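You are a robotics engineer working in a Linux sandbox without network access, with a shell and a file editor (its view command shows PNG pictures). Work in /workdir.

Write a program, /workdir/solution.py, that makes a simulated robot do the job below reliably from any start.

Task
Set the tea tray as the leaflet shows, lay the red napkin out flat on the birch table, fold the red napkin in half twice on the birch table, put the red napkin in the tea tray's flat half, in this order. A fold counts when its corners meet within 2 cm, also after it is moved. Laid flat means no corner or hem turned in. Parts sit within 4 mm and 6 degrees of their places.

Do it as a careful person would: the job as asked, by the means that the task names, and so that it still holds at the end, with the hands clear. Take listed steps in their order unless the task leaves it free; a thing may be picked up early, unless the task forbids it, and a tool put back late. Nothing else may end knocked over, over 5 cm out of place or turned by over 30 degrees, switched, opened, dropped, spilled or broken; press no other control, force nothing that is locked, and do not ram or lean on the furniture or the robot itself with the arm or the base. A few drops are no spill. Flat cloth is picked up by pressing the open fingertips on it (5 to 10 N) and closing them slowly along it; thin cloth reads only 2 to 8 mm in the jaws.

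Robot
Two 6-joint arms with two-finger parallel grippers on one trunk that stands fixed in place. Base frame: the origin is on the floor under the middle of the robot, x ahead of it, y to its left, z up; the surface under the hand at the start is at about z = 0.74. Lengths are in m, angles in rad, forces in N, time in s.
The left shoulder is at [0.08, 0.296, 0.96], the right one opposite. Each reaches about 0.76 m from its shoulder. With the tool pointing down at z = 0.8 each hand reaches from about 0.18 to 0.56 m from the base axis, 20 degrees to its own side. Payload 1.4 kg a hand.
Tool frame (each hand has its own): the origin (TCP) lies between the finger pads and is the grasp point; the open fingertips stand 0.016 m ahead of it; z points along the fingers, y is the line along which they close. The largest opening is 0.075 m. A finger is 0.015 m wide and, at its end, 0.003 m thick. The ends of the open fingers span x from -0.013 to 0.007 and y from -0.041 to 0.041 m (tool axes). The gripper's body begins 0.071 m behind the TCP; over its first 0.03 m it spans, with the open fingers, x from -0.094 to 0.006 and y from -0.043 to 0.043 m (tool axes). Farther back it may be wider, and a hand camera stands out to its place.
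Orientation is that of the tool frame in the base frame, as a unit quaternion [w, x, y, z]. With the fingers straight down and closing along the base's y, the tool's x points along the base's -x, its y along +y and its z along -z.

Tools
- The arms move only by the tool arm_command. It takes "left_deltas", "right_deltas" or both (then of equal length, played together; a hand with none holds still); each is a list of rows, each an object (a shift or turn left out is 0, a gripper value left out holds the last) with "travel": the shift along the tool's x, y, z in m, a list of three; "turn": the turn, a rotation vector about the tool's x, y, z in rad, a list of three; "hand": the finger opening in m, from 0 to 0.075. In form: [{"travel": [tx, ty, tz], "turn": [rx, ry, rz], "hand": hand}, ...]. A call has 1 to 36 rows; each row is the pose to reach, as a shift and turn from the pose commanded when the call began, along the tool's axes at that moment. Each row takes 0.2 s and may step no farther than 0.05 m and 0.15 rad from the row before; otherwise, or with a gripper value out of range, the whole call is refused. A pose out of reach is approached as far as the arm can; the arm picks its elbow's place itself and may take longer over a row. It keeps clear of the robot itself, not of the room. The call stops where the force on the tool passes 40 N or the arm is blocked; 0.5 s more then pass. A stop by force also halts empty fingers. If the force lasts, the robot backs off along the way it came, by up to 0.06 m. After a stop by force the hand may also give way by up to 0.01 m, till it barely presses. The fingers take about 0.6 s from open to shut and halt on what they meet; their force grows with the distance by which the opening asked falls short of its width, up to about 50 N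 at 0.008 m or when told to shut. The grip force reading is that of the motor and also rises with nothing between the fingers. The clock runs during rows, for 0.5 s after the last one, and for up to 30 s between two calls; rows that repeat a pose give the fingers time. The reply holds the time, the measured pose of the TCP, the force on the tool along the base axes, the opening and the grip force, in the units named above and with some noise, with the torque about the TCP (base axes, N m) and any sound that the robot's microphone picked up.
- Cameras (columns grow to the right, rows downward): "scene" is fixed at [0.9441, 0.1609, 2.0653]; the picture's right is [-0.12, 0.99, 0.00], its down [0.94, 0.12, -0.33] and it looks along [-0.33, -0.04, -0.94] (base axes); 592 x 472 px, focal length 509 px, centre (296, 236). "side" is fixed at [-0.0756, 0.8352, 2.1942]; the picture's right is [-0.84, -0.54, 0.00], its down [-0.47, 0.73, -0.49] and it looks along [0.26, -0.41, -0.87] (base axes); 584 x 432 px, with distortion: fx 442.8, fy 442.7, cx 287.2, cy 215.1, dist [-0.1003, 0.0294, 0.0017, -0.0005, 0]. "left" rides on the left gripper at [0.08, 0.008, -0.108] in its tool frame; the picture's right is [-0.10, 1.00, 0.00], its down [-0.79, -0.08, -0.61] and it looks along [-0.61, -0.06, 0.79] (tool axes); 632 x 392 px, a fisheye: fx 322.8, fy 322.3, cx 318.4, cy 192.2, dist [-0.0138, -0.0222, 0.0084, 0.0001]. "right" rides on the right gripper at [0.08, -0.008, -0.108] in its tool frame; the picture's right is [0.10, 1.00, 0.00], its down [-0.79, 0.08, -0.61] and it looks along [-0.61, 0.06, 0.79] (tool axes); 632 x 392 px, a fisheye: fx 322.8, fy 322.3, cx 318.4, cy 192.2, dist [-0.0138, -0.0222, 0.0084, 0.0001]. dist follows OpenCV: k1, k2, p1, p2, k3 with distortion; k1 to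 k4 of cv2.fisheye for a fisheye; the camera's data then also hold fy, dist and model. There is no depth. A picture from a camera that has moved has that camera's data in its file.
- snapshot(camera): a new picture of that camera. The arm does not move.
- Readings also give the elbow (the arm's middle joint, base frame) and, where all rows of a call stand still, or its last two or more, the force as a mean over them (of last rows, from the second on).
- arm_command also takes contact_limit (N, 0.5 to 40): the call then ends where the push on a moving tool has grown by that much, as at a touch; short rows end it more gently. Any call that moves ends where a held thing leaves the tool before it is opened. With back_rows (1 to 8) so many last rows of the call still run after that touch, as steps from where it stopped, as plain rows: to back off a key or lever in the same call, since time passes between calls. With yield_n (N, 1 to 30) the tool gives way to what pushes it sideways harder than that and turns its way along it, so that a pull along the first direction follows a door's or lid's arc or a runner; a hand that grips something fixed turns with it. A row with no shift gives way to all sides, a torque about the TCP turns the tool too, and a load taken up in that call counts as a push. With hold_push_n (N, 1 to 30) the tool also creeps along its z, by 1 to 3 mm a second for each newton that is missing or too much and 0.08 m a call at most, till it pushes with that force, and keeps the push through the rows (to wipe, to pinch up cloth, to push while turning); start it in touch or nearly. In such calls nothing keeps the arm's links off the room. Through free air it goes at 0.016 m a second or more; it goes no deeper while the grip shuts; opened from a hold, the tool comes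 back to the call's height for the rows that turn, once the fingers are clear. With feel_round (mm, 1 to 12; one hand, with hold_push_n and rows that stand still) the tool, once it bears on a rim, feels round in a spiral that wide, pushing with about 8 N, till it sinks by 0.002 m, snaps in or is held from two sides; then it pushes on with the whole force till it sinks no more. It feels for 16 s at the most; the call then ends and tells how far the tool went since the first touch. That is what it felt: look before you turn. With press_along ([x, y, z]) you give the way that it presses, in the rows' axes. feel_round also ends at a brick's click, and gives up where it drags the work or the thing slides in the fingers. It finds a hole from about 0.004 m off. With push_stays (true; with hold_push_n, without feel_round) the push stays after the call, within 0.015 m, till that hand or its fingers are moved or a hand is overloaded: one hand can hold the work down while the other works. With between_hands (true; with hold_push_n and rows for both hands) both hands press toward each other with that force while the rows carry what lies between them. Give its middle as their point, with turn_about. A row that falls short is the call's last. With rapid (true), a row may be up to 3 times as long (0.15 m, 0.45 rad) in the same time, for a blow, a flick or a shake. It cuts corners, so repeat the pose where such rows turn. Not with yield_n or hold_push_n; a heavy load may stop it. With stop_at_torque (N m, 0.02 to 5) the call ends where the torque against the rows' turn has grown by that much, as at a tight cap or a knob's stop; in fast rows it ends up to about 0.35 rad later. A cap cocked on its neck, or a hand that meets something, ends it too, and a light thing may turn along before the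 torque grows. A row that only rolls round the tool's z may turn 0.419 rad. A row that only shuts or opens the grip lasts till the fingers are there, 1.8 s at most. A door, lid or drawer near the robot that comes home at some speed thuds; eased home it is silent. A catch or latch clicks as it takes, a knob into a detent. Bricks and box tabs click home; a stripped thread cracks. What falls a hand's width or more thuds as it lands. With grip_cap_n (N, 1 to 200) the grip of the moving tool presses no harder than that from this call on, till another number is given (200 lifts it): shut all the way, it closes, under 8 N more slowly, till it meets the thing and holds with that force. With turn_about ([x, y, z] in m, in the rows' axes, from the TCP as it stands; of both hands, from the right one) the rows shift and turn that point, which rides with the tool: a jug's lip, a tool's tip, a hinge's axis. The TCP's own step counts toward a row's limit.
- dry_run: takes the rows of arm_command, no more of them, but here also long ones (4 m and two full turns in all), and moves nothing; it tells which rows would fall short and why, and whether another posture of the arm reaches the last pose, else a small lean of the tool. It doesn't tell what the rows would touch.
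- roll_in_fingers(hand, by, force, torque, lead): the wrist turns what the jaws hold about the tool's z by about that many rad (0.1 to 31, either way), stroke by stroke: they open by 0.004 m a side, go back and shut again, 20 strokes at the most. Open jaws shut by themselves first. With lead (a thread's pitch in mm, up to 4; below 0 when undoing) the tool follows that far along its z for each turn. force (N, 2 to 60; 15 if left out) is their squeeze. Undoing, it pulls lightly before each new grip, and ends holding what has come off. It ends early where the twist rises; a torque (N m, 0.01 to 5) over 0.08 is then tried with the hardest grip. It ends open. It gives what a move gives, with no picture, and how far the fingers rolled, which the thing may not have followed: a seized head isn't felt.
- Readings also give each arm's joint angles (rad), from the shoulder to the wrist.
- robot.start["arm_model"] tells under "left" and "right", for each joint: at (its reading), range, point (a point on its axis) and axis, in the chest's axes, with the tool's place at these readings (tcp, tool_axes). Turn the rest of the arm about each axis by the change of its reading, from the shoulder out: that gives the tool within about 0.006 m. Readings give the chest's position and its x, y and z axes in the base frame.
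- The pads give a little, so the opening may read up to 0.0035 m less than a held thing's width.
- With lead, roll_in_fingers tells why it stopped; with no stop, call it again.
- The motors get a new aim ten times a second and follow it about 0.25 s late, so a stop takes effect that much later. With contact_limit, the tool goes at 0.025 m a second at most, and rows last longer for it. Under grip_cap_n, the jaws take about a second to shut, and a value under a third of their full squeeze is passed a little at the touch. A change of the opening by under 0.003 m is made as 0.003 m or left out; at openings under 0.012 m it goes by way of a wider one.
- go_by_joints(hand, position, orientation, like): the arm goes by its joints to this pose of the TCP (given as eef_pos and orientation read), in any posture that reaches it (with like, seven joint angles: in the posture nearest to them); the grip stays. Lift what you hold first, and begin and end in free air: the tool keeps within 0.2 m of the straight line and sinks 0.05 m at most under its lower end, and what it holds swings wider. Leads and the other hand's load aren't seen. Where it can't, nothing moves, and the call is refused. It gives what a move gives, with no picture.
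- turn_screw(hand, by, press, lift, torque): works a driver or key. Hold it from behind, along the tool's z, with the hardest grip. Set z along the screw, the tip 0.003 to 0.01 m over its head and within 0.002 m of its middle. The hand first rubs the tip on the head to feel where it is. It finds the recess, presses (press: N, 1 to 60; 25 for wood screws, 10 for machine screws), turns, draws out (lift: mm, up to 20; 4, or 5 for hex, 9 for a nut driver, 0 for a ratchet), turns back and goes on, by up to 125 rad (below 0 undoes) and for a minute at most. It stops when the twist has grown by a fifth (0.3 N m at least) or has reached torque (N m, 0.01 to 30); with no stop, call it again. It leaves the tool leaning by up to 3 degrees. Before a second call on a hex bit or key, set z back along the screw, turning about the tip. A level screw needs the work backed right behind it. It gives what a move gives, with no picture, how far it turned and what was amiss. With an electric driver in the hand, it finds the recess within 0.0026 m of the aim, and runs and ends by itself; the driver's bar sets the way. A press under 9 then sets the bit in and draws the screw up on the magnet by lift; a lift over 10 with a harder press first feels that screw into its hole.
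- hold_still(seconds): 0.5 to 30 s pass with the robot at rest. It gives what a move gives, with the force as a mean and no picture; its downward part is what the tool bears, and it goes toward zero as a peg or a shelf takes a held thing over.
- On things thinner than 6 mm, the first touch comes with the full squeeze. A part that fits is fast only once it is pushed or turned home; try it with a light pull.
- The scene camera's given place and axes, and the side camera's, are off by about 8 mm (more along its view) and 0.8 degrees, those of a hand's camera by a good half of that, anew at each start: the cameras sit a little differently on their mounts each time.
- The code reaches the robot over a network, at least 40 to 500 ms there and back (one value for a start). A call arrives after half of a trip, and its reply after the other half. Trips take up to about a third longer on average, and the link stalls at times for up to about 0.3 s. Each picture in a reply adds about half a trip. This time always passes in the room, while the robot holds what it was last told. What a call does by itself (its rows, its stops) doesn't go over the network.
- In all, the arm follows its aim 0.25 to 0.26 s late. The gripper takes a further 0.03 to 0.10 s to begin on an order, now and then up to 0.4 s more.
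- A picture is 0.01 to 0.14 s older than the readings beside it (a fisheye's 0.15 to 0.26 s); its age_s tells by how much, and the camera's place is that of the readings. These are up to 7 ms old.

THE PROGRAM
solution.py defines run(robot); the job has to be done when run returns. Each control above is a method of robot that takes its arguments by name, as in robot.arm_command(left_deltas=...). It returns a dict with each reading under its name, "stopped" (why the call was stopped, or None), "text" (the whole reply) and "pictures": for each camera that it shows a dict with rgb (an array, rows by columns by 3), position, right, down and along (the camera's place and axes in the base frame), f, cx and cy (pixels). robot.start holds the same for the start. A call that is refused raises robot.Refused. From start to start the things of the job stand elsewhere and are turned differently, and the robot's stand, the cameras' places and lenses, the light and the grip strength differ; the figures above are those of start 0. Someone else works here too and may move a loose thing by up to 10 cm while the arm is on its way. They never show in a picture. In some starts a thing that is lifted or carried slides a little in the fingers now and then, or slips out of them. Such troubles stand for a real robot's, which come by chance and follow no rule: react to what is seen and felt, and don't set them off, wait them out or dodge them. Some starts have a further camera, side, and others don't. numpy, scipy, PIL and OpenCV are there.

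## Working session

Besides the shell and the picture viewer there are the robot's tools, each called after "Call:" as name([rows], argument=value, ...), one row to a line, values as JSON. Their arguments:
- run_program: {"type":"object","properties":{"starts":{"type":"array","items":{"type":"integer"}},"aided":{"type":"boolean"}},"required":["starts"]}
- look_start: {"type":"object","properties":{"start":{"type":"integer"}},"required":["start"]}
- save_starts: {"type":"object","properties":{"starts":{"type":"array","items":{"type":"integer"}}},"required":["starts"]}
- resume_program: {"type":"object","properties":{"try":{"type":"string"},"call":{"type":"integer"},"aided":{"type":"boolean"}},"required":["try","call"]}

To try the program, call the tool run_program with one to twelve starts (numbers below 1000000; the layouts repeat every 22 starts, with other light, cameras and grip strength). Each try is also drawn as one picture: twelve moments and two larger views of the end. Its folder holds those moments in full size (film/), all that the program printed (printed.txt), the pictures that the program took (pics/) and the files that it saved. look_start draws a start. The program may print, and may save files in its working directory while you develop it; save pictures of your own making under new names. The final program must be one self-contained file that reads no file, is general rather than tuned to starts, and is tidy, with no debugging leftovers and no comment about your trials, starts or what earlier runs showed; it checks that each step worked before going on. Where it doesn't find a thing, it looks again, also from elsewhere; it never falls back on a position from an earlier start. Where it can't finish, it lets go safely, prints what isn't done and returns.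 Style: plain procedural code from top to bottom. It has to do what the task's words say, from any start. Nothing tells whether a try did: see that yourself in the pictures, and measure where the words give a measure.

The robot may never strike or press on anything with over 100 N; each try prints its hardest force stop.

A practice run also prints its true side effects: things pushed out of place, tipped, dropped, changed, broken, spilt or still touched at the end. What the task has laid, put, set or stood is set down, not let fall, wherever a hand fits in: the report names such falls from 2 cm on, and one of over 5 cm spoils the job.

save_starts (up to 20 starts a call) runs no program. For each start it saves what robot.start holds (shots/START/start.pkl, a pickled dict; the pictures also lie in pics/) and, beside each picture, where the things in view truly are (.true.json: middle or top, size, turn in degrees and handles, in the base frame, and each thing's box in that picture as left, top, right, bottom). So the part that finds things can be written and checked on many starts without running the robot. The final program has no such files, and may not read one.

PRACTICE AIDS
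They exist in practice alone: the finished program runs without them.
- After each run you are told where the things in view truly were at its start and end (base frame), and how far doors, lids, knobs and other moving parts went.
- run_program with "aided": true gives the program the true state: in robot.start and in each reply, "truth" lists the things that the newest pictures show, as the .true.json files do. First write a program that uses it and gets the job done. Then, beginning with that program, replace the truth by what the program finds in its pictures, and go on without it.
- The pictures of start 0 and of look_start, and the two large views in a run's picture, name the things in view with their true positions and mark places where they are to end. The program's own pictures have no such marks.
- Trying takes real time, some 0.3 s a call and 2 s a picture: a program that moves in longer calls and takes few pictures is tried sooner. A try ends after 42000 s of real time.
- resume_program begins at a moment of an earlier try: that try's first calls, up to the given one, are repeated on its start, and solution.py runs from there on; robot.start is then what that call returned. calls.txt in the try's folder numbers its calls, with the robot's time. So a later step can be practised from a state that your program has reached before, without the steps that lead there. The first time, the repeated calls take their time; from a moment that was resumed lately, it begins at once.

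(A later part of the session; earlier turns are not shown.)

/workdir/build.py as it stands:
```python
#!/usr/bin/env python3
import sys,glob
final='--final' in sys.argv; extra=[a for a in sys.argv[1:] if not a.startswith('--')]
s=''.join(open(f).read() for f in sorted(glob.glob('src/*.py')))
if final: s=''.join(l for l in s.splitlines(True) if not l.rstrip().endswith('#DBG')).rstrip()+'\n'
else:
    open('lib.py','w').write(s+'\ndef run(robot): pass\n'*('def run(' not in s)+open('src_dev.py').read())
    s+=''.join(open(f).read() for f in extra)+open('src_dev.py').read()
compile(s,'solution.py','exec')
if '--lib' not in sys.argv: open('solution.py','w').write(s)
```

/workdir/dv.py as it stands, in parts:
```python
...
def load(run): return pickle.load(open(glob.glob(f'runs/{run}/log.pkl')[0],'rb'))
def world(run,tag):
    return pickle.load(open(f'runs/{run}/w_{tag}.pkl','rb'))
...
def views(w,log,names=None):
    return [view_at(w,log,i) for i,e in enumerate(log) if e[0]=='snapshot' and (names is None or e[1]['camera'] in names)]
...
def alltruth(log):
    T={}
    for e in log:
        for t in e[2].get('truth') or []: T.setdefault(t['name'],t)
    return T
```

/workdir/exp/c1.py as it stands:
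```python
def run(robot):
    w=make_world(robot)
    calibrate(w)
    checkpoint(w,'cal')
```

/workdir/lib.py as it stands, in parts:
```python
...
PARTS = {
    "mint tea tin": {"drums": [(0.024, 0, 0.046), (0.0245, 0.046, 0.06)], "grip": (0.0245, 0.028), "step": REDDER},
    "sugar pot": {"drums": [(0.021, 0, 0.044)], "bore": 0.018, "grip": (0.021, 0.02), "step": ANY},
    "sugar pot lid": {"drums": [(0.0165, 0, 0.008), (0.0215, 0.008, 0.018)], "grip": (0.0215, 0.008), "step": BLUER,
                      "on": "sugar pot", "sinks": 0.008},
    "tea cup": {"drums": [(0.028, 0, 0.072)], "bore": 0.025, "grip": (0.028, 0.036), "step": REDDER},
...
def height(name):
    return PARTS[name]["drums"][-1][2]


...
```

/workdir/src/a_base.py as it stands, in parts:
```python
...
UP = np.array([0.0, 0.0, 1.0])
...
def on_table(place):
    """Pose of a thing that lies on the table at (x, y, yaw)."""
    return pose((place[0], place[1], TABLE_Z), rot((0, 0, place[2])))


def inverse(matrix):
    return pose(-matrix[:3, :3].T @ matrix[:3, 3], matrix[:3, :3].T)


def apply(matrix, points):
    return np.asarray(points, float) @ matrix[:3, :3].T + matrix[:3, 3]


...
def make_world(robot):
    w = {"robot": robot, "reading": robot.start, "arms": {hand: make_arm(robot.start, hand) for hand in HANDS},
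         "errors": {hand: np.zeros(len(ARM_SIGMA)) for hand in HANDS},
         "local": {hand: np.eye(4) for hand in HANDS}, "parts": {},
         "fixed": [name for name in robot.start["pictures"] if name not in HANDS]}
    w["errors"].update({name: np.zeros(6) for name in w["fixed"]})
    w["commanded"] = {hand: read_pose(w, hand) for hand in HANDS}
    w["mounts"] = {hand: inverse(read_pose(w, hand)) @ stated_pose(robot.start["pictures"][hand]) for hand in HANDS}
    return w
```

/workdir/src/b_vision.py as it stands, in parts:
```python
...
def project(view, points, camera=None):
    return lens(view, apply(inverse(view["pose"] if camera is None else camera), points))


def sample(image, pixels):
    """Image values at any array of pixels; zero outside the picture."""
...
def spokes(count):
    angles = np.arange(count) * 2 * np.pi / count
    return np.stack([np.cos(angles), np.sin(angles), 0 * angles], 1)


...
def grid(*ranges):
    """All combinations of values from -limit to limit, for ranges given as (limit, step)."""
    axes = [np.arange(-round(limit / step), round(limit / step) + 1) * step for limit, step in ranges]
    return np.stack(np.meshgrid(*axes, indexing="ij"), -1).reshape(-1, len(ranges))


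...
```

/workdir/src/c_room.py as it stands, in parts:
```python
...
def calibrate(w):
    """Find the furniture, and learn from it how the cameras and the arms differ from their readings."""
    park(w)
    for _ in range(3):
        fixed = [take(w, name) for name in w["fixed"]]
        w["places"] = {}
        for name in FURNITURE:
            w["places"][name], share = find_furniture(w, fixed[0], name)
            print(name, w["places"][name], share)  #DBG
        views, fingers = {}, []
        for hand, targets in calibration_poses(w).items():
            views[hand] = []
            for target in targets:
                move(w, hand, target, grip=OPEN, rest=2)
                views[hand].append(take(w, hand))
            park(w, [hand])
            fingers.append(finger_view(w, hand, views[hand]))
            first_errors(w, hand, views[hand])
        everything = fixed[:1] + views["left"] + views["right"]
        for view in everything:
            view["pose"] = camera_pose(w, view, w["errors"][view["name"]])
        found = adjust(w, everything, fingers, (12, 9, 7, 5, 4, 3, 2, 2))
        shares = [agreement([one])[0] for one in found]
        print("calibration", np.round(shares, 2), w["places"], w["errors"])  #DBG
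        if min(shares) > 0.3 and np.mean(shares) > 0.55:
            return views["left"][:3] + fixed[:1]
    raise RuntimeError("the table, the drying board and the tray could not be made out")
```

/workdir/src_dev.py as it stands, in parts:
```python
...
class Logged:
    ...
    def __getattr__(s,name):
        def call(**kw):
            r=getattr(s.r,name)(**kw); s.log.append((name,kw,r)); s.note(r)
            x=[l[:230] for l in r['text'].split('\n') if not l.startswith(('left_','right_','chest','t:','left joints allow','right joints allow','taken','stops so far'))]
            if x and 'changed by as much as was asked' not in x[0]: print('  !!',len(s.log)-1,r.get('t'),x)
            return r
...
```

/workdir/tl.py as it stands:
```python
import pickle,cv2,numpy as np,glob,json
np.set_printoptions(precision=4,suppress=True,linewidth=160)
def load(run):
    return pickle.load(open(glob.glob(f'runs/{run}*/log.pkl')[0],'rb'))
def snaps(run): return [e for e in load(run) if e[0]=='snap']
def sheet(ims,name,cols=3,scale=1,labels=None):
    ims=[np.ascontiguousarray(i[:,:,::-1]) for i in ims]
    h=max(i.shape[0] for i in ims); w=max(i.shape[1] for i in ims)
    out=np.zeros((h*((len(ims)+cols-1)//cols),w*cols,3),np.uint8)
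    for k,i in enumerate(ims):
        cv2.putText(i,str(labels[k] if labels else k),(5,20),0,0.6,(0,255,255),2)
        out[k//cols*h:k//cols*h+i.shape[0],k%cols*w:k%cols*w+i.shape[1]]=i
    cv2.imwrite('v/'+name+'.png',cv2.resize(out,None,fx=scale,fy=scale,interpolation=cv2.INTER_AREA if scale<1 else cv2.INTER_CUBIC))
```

```bash
cd /workdir
sed -i 's/if min(shares) > 0.3 and np.mean(shares) > 0.55:/if np.mean(shares) > 0.6 and min(shares[-2:]) > 0.5:/' src/c_room.py && sed -i 's/"parts": {},/"parts": {}, "set": [],/' src/a_base.py && sed -i "s/'taken','stops so far'/'taken','stops so far','head pan'/" src_dev.py && ./build.py exp/c1.py
```

```text
(no output)
```

Call:
run_program(starts=[1,3,4,6,7,9,12,15], aided=true)

```text
start 1: the program ran to its end; ended at 65 s after 31 calls; force stops 0; side effects: none; picture: runs/010_start1/film.png
truly, at the start (base frame, m): wooden tea tray middle [0.597, 0.328, 0.751], turned -90.0 degrees; tea cup middle [0.407, 0.533, 0.784], turned 14.0 degrees; mint tea tin middle [0.441, 0.246, 0.778], turned -9.0 degrees; sugar pot middle [0.429, 0.168, 0.77], turned 73.0 degrees; tea infuser middle [0.415, 0.41, 0.775], turned -90.0 degrees; cup lid middle [0.415, 0.32, 0.763], turned -90.0 degrees; sugar pot lid middle [0.392, 0.089, 0.757], turned -18.0 degrees; red napkin middle [0.475, -0.276, 0.756], its own corners [[0.496, -0.175, 0.761], [0.502, -0.27, 0.741], [0.552, -0.415, 0.761], [0.412, -0.248, 0.741]], 36% lying open; birch table top [0.73, 0.12, 0.74], turned -90.0 degrees; tea tray's flat half top [0.598, 0.251, 0.745], turned -90.0 degrees; drying board middle [0.415, 0.29, 0.744], turned -90.0 degrees
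truly, at the end (base frame, m): wooden tea tray middle [0.597, 0.328, 0.751], turned -90.0 degrees; tea cup middle [0.407, 0.533, 0.784], turned 14.0 degrees; mint tea tin middle [0.441, 0.246, 0.778], turned -9.0 degrees; sugar pot middle [0.429, 0.168, 0.77], turned 73.0 degrees; tea infuser middle [0.415, 0.41, 0.775], turned -90.0 degrees; cup lid middle [0.415, 0.32, 0.763], turned -90.0 degrees; sugar pot lid middle [0.392, 0.089, 0.757], turned -18.0 degrees; red napkin middle [0.475, -0.276, 0.756], its own corners [[0.496, -0.175, 0.761], [0.502, -0.27, 0.741], [0.552, -0.415, 0.761], [0.412, -0.248, 0.741]], 36% lying open; birch table top [0.73, 0.12, 0.74], turned -90.0 degrees; tea tray's flat half top [0.598, 0.251, 0.745], turned -90.0 degrees; moisture meter middle [0.35, -0.667, 0.91], turned 90.0 degrees; copper watering jug middle [0.138, -0.731, 0.962], turned -70.0 degrees; drying board middle [0.415, 0.29, 0.744], turned -90.0 degrees; soaking bowl middle [-0.07, -0.68, 0.928], turned 90.0 degrees; seed jar lid middle [0.01, -0.85, 0.984], turned 90.0 degrees; seed jar middle [0.01, -0.85, 0.944], turned 90.0 degrees

start 3: the program ran to its end; ended at 71 s after 31 calls; force stops 0; side effects: none; picture: runs/010_start3/film.png
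truly, at the start (base frame, m): wooden tea tray middle [0.51, 0.28, 0.751], turned -90.0 degrees; tea cup middle [0.337, 0.496, 0.784], turned 13.0 degrees; mint tea tin middle [0.315, 0.234, 0.778], turned -90.0 degrees; sugar pot middle [0.315, 0.154, 0.77], turned -90.0 degrees; tea infuser middle [0.315, 0.41, 0.775], turned -90.0 degrees; cup lid middle [0.35, 0.333, 0.763], turned 3.0 degrees; sugar pot lid middle [0.315, 0.077, 0.757], turned -90.0 degrees; red napkin middle [0.444, -0.316, 0.758], its own corners [[0.508, -0.225, 0.765], [0.483, -0.339, 0.741], [0.423, -0.467, 0.741], [0.383, -0.219, 0.741]], 35% lying open; birch table top [0.63, 0.12, 0.74], turned -90.0 degrees; tea tray's flat half top [0.51, 0.204, 0.745], turned -90.0 degrees; drying board middle [0.315, 0.29, 0.744], turned -90.0 degrees
truly, at the end (base frame, m): wooden tea tray middle [0.51, 0.28, 0.751], turned -90.0 degrees; tea cup middle [0.337, 0.496, 0.784], turned 13.0 degrees; mint tea tin middle [0.315, 0.234, 0.778], turned -90.0 degrees; sugar pot middle [0.315, 0.154, 0.77], turned -90.0 degrees; tea infuser middle [0.315, 0.41, 0.775], turned -90.0 degrees; cup lid middle [0.35, 0.333, 0.763], turned 3.0 degrees; sugar pot lid middle [0.315, 0.077, 0.757], turned -90.0 degrees; red napkin middle [0.444, -0.316, 0.758], its own corners [[0.508, -0.225, 0.765], [0.483, -0.339, 0.741], [0.423, -0.467, 0.741], [0.383, -0.219, 0.741]], 35% lying open; birch table top [0.63, 0.12, 0.74], turned -90.0 degrees; tea tray's flat half top [0.51, 0.204, 0.745], turned -90.0 degrees; moisture meter middle [0.25, -0.667, 0.91], turned 90.0 degrees; copper watering jug middle [0.038, -0.731, 0.962], turned -70.0 degrees; drying board middle [0.315, 0.29, 0.744], turned -90.0 degrees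; seedling tray middle [0.52, -0.71, 0.934], turned 90.0 degrees

start 4: the program ran to its end; ended at 70 s after 31 calls; force stops 0; side effects: none; picture: runs/010_start4/film.png
truly, at the start (base frame, m): wooden tea tray middle [0.618, 0.302, 0.751], turned -90.0 degrees; tea cup middle [0.437, 0.5, 0.784], turned 177.0 degrees; mint tea tin middle [0.363, 0.216, 0.776], turned -172.0 degrees; sugar pot middle [0.448, 0.142, 0.77], turned 151.0 degrees; tea infuser middle [0.427, 0.395, 0.775], turned 178.0 degrees; cup lid middle [0.415, 0.32, 0.763], turned -90.0 degrees; sugar pot lid middle [0.39, 0.051, 0.757], turned -122.0 degrees; red napkin middle [0.54, -0.257, 0.759], its own corners [[0.582, -0.157, 0.756], [0.591, -0.281, 0.741], [0.547, -0.413, 0.741], [0.438, -0.173, 0.741]], 37% lying open; birch table top [0.73, 0.12, 0.74], turned -90.0 degrees; tea tray's flat half top [0.618, 0.226, 0.745], turned -90.0 degrees; drying board middle [0.415, 0.29, 0.744], turned -90.0 degrees
truly, at the end (base frame, m): wooden tea tray middle [0.618, 0.302, 0.751], turned -90.0 degrees; tea cup middle [0.437, 0.5, 0.784], turned 177.0 degrees; mint tea tin middle [0.363, 0.216, 0.776], turned -172.0 degrees; sugar pot middle [0.448, 0.142, 0.77], turned 151.0 degrees; tea infuser middle [0.427, 0.395, 0.775], turned 178.0 degrees; cup lid middle [0.415, 0.32, 0.763], turned -90.0 degrees; sugar pot lid middle [0.39, 0.051, 0.757], turned -122.0 degrees; red napkin middle [0.54, -0.257, 0.759], its own corners [[0.582, -0.157, 0.756], [0.591, -0.281, 0.741], [0.547, -0.413, 0.741], [0.438, -0.173, 0.741]], 37% lying open; birch table top [0.73, 0.12, 0.74], turned -90.0 degrees; tea tray's flat half top [0.618, 0.226, 0.745], turned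 -90.0 degrees; moisture meter middle [0.35, -0.667, 0.91], turned 90.0 degrees; copper watering jug middle [0.138, -0.731, 0.962], turned -70.0 degrees; drying board middle [0.415, 0.29, 0.744], turned -90.0 degrees; soaking bowl middle [-0.07, -0.68, 0.928], turned 90.0 degrees; seed jar lid middle [0.01, -0.85, 0.984], turned 90.0 degrees; seed jar middle [0.01, -0.85, 0.944], turned 90.0 degrees

start 6: the program ran to its end; ended at 64 s after 31 calls; force stops 0; side effects: none; picture: runs/010_start6/film.png
truly, at the start (base frame, m): wooden tea tray middle [0.61, 0.33, 0.751], turned -90.0 degrees; tea cup middle [0.418, 0.569, 0.784], turned 83.0 degrees; mint tea tin middle [0.469, 0.303, 0.775], turned 174.0 degrees; sugar pot middle [0.415, 0.204, 0.77], turned -90.0 degrees; tea infuser middle [0.383, 0.462, 0.775], turned -169.0 degrees; cup lid middle [0.362, 0.288, 0.76], turned -29.0 degrees; sugar pot lid middle [0.367, 0.085, 0.754], turned -91.0 degrees; red napkin middle [0.483, -0.254, 0.759], its own corners [[0.546, -0.15, 0.754], [0.512, -0.265, 0.741], [0.498, -0.401, 0.766], [0.389, -0.182, 0.741]], 32% lying open; birch table top [0.73, 0.17, 0.74], turned -90.0 degrees; tea tray's flat half top [0.61, 0.254, 0.745], turned -90.0 degrees; drying board middle [0.415, 0.34, 0.744], turned -90.0 degrees
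truly, at the end (base frame, m): wooden tea tray middle [0.61, 0.33, 0.751], turned -90.0 degrees; tea cup middle [0.418, 0.569, 0.784], turned 83.0 degrees; mint tea tin middle [0.469, 0.303, 0.775], turned 174.0 degrees; sugar pot middle [0.415, 0.204, 0.77], turned -90.0 degrees; tea infuser middle [0.383, 0.462, 0.775], turned -169.0 degrees; cup lid middle [0.362, 0.288, 0.76], turned -29.0 degrees; sugar pot lid middle [0.367, 0.085, 0.754], turned -91.0 degrees; red napkin middle [0.483, -0.254, 0.759], its own corners [[0.546, -0.15, 0.754], [0.512, -0.265, 0.741], [0.498, -0.401, 0.766], [0.389, -0.182, 0.741]], 32% lying open; birch table top [0.73, 0.17, 0.74], turned -90.0 degrees; tea tray's flat half top [0.61, 0.254, 0.745], turned -90.0 degrees; moisture meter middle [0.35, -0.617, 0.91], turned 90.0 degrees; copper watering jug middle [0.138, -0.681, 0.962], turned -70.0 degrees; drying board middle [0.415, 0.34, 0.744], turned -90.0 degrees; soaking bowl middle [-0.07, -0.63, 0.928], turned 90.0 degrees; seed jar lid middle [0.01, -0.8, 0.984], turned 90.0 degrees; seed jar middle [0.01, -0.8, 0.944], turned 90.0 degrees

start 7: the program ran to its end; ended at 71 s after 31 calls; force stops 0; side effects: none; picture: runs/010_start7/film.png
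truly, at the start (base frame, m): wooden tea tray middle [0.664, 0.275, 0.751], turned -96.0 degrees; tea cup middle [0.444, 0.467, 0.784], turned -176.0 degrees; mint tea tin middle [0.41, 0.175, 0.775], turned -36.0 degrees; sugar pot middle [0.465, 0.104, 0.77], turned -90.0 degrees; tea infuser middle [0.406, 0.366, 0.771], turned 122.0 degrees; cup lid middle [0.468, 0.256, 0.763], turned -102.0 degrees; sugar pot lid middle [0.448, -0.021, 0.754], turned 94.0 degrees; red napkin middle [0.521, -0.326, 0.76], its own corners [[0.564, -0.221, 0.749], [0.545, -0.319, 0.741], [0.541, -0.467, 0.778], [0.465, -0.267, 0.741]], 32% lying open; birch table top [0.78, 0.07, 0.74], turned -90.0 degrees; tea tray's flat half top [0.656, 0.199, 0.745], turned -96.0 degrees; drying board middle [0.465, 0.24, 0.744], turned -90.0 degrees
truly, at the end (base frame, m): wooden tea tray middle [0.664, 0.275, 0.751], turned -96.0 degrees; tea cup middle [0.444, 0.467, 0.784], turned -176.0 degrees; mint tea tin middle [0.41, 0.175, 0.775], turned -36.0 degrees; sugar pot middle [0.465, 0.104, 0.77], turned -90.0 degrees; tea infuser middle [0.406, 0.366, 0.771], turned 122.0 degrees; cup lid middle [0.468, 0.256, 0.763], turned -102.0 degrees; sugar pot lid middle [0.448, -0.021, 0.754], turned 94.0 degrees; red napkin middle [0.521, -0.326, 0.76], its own corners [[0.564, -0.221, 0.749], [0.545, -0.319, 0.741], [0.541, -0.467, 0.778], [0.465, -0.267, 0.741]], 32% lying open; birch table top [0.78, 0.07, 0.74], turned -90.0 degrees; tea tray's flat half top [0.656, 0.199, 0.745], turned -96.0 degrees; moisture meter middle [0.4, -0.717, 0.91], turned 90.0 degrees; copper watering jug middle [0.188, -0.781, 0.962], turned -70.0 degrees; soaking bowl middle [-0.02, -0.73, 0.928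], turned 90.0 degrees; drying board middle [0.465, 0.24, 0.744], turned -90.0 degrees

start 9: the program ran to its end; ended at 63 s after 31 calls; force stops 0; side effects: none; picture: runs/010_start9/film.png
truly, at the start (base frame, m): wooden tea tray middle [0.502, 0.376, 0.751], turned -91.0 degrees; tea cup middle [0.284, 0.558, 0.784], turned 169.0 degrees; mint tea tin middle [0.285, 0.292, 0.778], turned 147.0 degrees; sugar pot middle [0.276, 0.215, 0.77], turned 24.0 degrees; tea infuser middle [0.315, 0.46, 0.775], turned -90.0 degrees; cup lid middle [0.266, 0.382, 0.761], turned -172.0 degrees; sugar pot lid middle [0.315, 0.127, 0.757], turned -90.0 degrees; red napkin middle [0.469, -0.254, 0.758], its own corners [[0.477, -0.165, 0.764], [0.503, -0.249, 0.741], [0.53, -0.391, 0.741], [0.34, -0.208, 0.741]], 36% lying open; birch table top [0.63, 0.17, 0.74], turned -90.0 degrees; tea tray's flat half top [0.501, 0.3, 0.745], turned -91.0 degrees; drying board middle [0.315, 0.34, 0.744], turned -90.0 degrees
truly, at the end (base frame, m): wooden tea tray middle [0.502, 0.376, 0.751], turned -91.0 degrees; tea cup middle [0.284, 0.558, 0.784], turned 169.0 degrees; mint tea tin middle [0.285, 0.292, 0.778], turned 147.0 degrees; sugar pot middle [0.276, 0.215, 0.77], turned 24.0 degrees; tea infuser middle [0.315, 0.46, 0.775], turned -90.0 degrees; cup lid middle [0.266, 0.382, 0.761], turned -172.0 degrees; sugar pot lid middle [0.315, 0.127, 0.757], turned -90.0 degrees; red napkin middle [0.469, -0.254, 0.758], its own corners [[0.477, -0.165, 0.764], [0.503, -0.249, 0.741], [0.53, -0.391, 0.741], [0.34, -0.208, 0.741]], 36% lying open; birch table top [0.63, 0.17, 0.74], turned -90.0 degrees; tea tray's flat half top [0.501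, 0.3, 0.745], turned -91.0 degrees; moisture meter middle [0.25, -0.617, 0.91], turned 90.0 degrees; copper watering jug middle [0.038, -0.681, 0.962], turned -70.0 degrees; drying board middle [0.315, 0.34, 0.744], turned -90.0 degrees; seedling tray middle [0.52, -0.66, 0.934], turned 90.0 degrees; soaking bowl middle [-0.17, -0.63, 0.928], turned 90.0 degrees; seed jar lid middle [-0.09, -0.8, 0.984], turned 90.0 degrees

start 12: the program ran to its end; ended at 61 s after 31 calls; force stops 0; side effects: none; picture: runs/010_start12/film.png
truly, at the start (base frame, m): wooden tea tray middle [0.563, 0.294, 0.751], turned -92.0 degrees; tea cup middle [0.416, 0.553, 0.781], turned -53.0 degrees; mint tea tin middle [0.342, 0.226, 0.778], turned -7.0 degrees; sugar pot middle [0.313, 0.157, 0.767], turned -17.0 degrees; tea infuser middle [0.391, 0.425, 0.775], turned 56.0 degrees; cup lid middle [0.365, 0.32, 0.763], turned -90.0 degrees; sugar pot lid middle [0.315, 0.083, 0.754], turned 167.0 degrees; red napkin middle [0.453, -0.321, 0.757], its own corners [[0.495, -0.205, 0.766], [0.474, -0.309, 0.741], [0.489, -0.489, 0.741], [0.329, -0.26, 0.741]], 38% lying open; birch table top [0.68, 0.12, 0.74], turned -90.0 degrees; tea tray's flat half top [0.56, 0.218, 0.745], turned -92.0 degrees; drying board middle [0.365, 0.29, 0.744], turned -90.0 degrees
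truly, at the end (base frame, m): wooden tea tray middle [0.563, 0.294, 0.751], turned -92.0 degrees; tea cup middle [0.416, 0.553, 0.781], turned -53.0 degrees; mint tea tin middle [0.342, 0.226, 0.778], turned -7.0 degrees; sugar pot middle [0.313, 0.157, 0.767], turned -17.0 degrees; tea infuser middle [0.391, 0.425, 0.775], turned 56.0 degrees; cup lid middle [0.365, 0.32, 0.763], turned -90.0 degrees; sugar pot lid middle [0.315, 0.083, 0.754], turned 167.0 degrees; red napkin middle [0.453, -0.321, 0.757], its own corners [[0.495, -0.205, 0.766], [0.474, -0.309, 0.741], [0.489, -0.489, 0.741], [0.329, -0.26, 0.741]], 38% lying open; birch table top [0.68, 0.12, 0.74], turned -90.0 degrees; tea tray's flat half top [0.56, 0.218, 0.745], turned -92.0 degrees; moisture meter middle [0.3, -0.667, 0.91], turned 90.0 degrees; copper watering jug middle [0.088, -0.731, 0.962], turned -70.0 degrees; drying board middle [0.365, 0.29, 0.744], turned -90.0 degrees; soaking bowl middle [-0.12, -0.68, 0.928], turned 90.0 degrees; seedling tray middle [0.57, -0.71, 0.934], turned 90.0 degrees

start 15: the program ran to its end; ended at 60 s after 31 calls; force stops 0; side effects: none; picture: runs/010_start15/film.png
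truly, at the start (base frame, m): wooden tea tray middle [0.521, 0.302, 0.751], turned -89.0 degrees; tea cup middle [0.311, 0.53, 0.784], turned -168.0 degrees; mint tea tin middle [0.315, 0.234, 0.778], turned -90.0 degrees; sugar pot middle [0.315, 0.154, 0.77], turned -90.0 degrees; tea infuser middle [0.28, 0.407, 0.775], turned -37.0 degrees; cup lid middle [0.279, 0.306, 0.763], turned -10.0 degrees; sugar pot lid middle [0.315, 0.077, 0.757], turned -90.0 degrees; red napkin middle [0.459, -0.304, 0.758], its own corners [[0.457, -0.199, 0.761], [0.507, -0.289, 0.741], [0.547, -0.42, 0.741], [0.343, -0.276, 0.741]], 34% lying open; birch table top [0.63, 0.12, 0.74], turned -90.0 degrees; tea tray's flat half top [0.523, 0.226, 0.745], turned -89.0 degrees; drying board middle [0.315, 0.29, 0.744], turned -90.0 degrees
truly, at the end (base frame, m): wooden tea tray middle [0.521, 0.302, 0.751], turned -89.0 degrees; tea cup middle [0.311, 0.53, 0.784], turned -168.0 degrees; mint tea tin middle [0.315, 0.234, 0.778], turned -90.0 degrees; sugar pot middle [0.315, 0.154, 0.77], turned -90.0 degrees; tea infuser middle [0.28, 0.407, 0.775], turned -37.0 degrees; cup lid middle [0.279, 0.306, 0.763], turned -10.0 degrees; sugar pot lid middle [0.315, 0.077, 0.757], turned -90.0 degrees; red napkin middle [0.459, -0.304, 0.758], its own corners [[0.457, -0.199, 0.761], [0.507, -0.289, 0.741], [0.547, -0.42, 0.741], [0.343, -0.276, 0.741]], 34% lying open; birch table top [0.63, 0.12, 0.74], turned -90.0 degrees; tea tray's flat half top [0.523, 0.226, 0.745], turned -89.0 degrees; moisture meter middle [0.25, -0.667, 0.91], turned 90.0 degrees; copper watering jug middle [0.038, -0.731, 0.962], turned -70.0 degrees; drying board middle [0.315, 0.29, 0.744], turned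 -90.0 degrees; seedling tray middle [0.52, -0.71, 0.934], turned 90.0 degrees; soaking bowl middle [-0.17, -0.68, 0.928], turned 90.0 degrees
```

```bash
cd /workdir && grep -h calib runs/010*/dbg.txt | cut -c1-100; cat > t13.py <<'EOF'
from dv import *
runs=[f'010_start{s}' for s in (1,3,4,6,7,9,12,15)]+['009_start2']
S={}
for run in runs:
    log=load(run); w=world(run,'cal'); T=alltruth(log); vs=[v for v in views(w,log,('scene','left')) if v['call']<10]
    G=on_table(w['places']['board'])@inverse(on_table(np.r_[T['drying board']['centre'][:2],0]))
    for v in vs:
        P=apply(on_table(w['places']['table']),np.c_[grid((.38,.02),(.58,.02)),np.zeros(39*59)]); px=project(v,P); ok=sample(v['free'],px)>.99
        ch=lambda rgb:np.log((rgb[...,[0,2]]+10)/(rgb[...,[1]]+10))
        base=np.median(ch(sample(v['rgb'],px[ok])),0)
        pts={n:apply(G,T[n]['centre'])+UP*(height(n)/2 if n!='cup lid' else 0)+spokes(12)*.6*max(d[0] for d in PARTS[n]['drums']) for n in PARTS}
        pts['board']=apply(on_table(w['places']['board']),np.c_[grid((.03,.03),(.24,.04)),np.full(39,.008)])
        pts['napkin']=apply(G,T['red napkin']['centre'])+spokes(12)*.03
        pts['insert']=apply(on_table(w['places']['tray']),(0,.1,.014))+spokes(12)*.015
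        pts['floor']=apply(on_table(w['places']['tray']),(0,-.08,.005))+spokes(12)*.04
        for n,p in pts.items():
            px=project(v,p); ok=sample(v['free'],px)>.99
            if ok.sum()>6: S.setdefault(n,[]).append(np.median(ch(sample(v['rgb'],px[ok])),0)-base)
        S.setdefault('table',[]).append(base)
for n,a in S.items(): print(n,len(a),np.round(np.percentile(a,[0,10,50,90,100],axis=0).T,2).tolist())
EOF
python t13.py
```

```text
calibration [0.97 0.69 0.55 0.84 0.68 0.93 0.9  0.86 0.75 0.85 0.85 1.   0.67 0.75 0.95 0.8 ] {'tabl
calibration [0.96 0.47 0.83 0.82 0.56 0.8  0.61 0.88 0.8  0.83 0.83 0.8  0.61 0.74 0.89 0.94] {'tabl
calibration [0.95 0.72 0.82 0.83 0.74 0.91 0.52 0.93 0.81 0.74 0.93 0.74 0.42 0.67 0.83 0.95] {'tabl
calibration [0.95 0.66 0.8  0.84 0.72 0.8  0.75 0.82 0.8  0.86 0.88 0.88 0.59 0.82 0.98 0.98] {'tabl
calibration [0.95 0.78 0.77 0.78 0.39 0.47 0.8  0.89 0.67 0.83 0.7  0.97 0.62 0.8  0.89 0.86] {'tabl
calibration [0.97 0.73 0.81 0.9  0.75 0.8  0.86 0.85 0.86 0.83 0.85 0.55 0.78 0.7  0.77 0.92] {'tabl
calibration [0.96 0.77 0.79 0.81 0.78 0.47 0.82 0.83 0.94 0.88 0.82 0.64 0.94 0.54 0.86 0.88] {'tabl
calibration [0.98 0.6  0.77 0.85 0.57 0.51 0.78 0.9  0.91 0.78 0.8  0.95 0.92 0.51 0.94 0.8 ] {'tabl
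mint tea tin 36 [[-0.75, -0.72, -0.53, -0.33, -0.23], [-0.28, -0.26, -0.11, 0.0, 0.04]]
sugar pot 35 [[-0.09, -0.09, -0.08, -0.06, -0.05], [0.11, 0.12, 0.14, 0.16, 0.18]]
sugar pot lid 33 [[0.11, 0.12, 0.15, 0.18, 0.2], [-0.25, -0.22, -0.18, -0.11, -0.08]]
tea cup 23 [[-1.07, -1.01, -0.9, -0.84, -0.7], [0.14, 0.14, 0.16, 0.2, 0.21]]
tea infuser 32 [[-0.15, -0.14, -0.12, -0.11, -0.08], [0.16, 0.18, 0.22, 0.25, 0.26]]
cup lid 35 [[-0.86, -0.8, -0.7, -0.58, -0.5], [0.15, 0.16, 0.18, 0.2, 0.26]]
board 36 [[-0.12, -0.11, -0.1, -0.1, -0.09], [0.14, 0.14, 0.16, 0.18, 0.19]]
napkin 23 [[0.51, 0.52, 0.58, 0.68, 0.69], [0.1, 0.11, 0.13, 0.14, 0.15]]
insert 23 [[0.09, 0.11, 0.13, 0.15, 0.15], [-0.19, -0.17, -0.12, -0.08, -0.07]]
floor 29 [[0.06, 0.09, 0.13, 0.15, 0.17], [0.03, 0.04, 0.08, 0.11, 0.12]]
table 36 [[0.09, 0.1, 0.12, 0.17, 0.19], [-0.3, -0.28, -0.21, -0.17, -0.15]]
```

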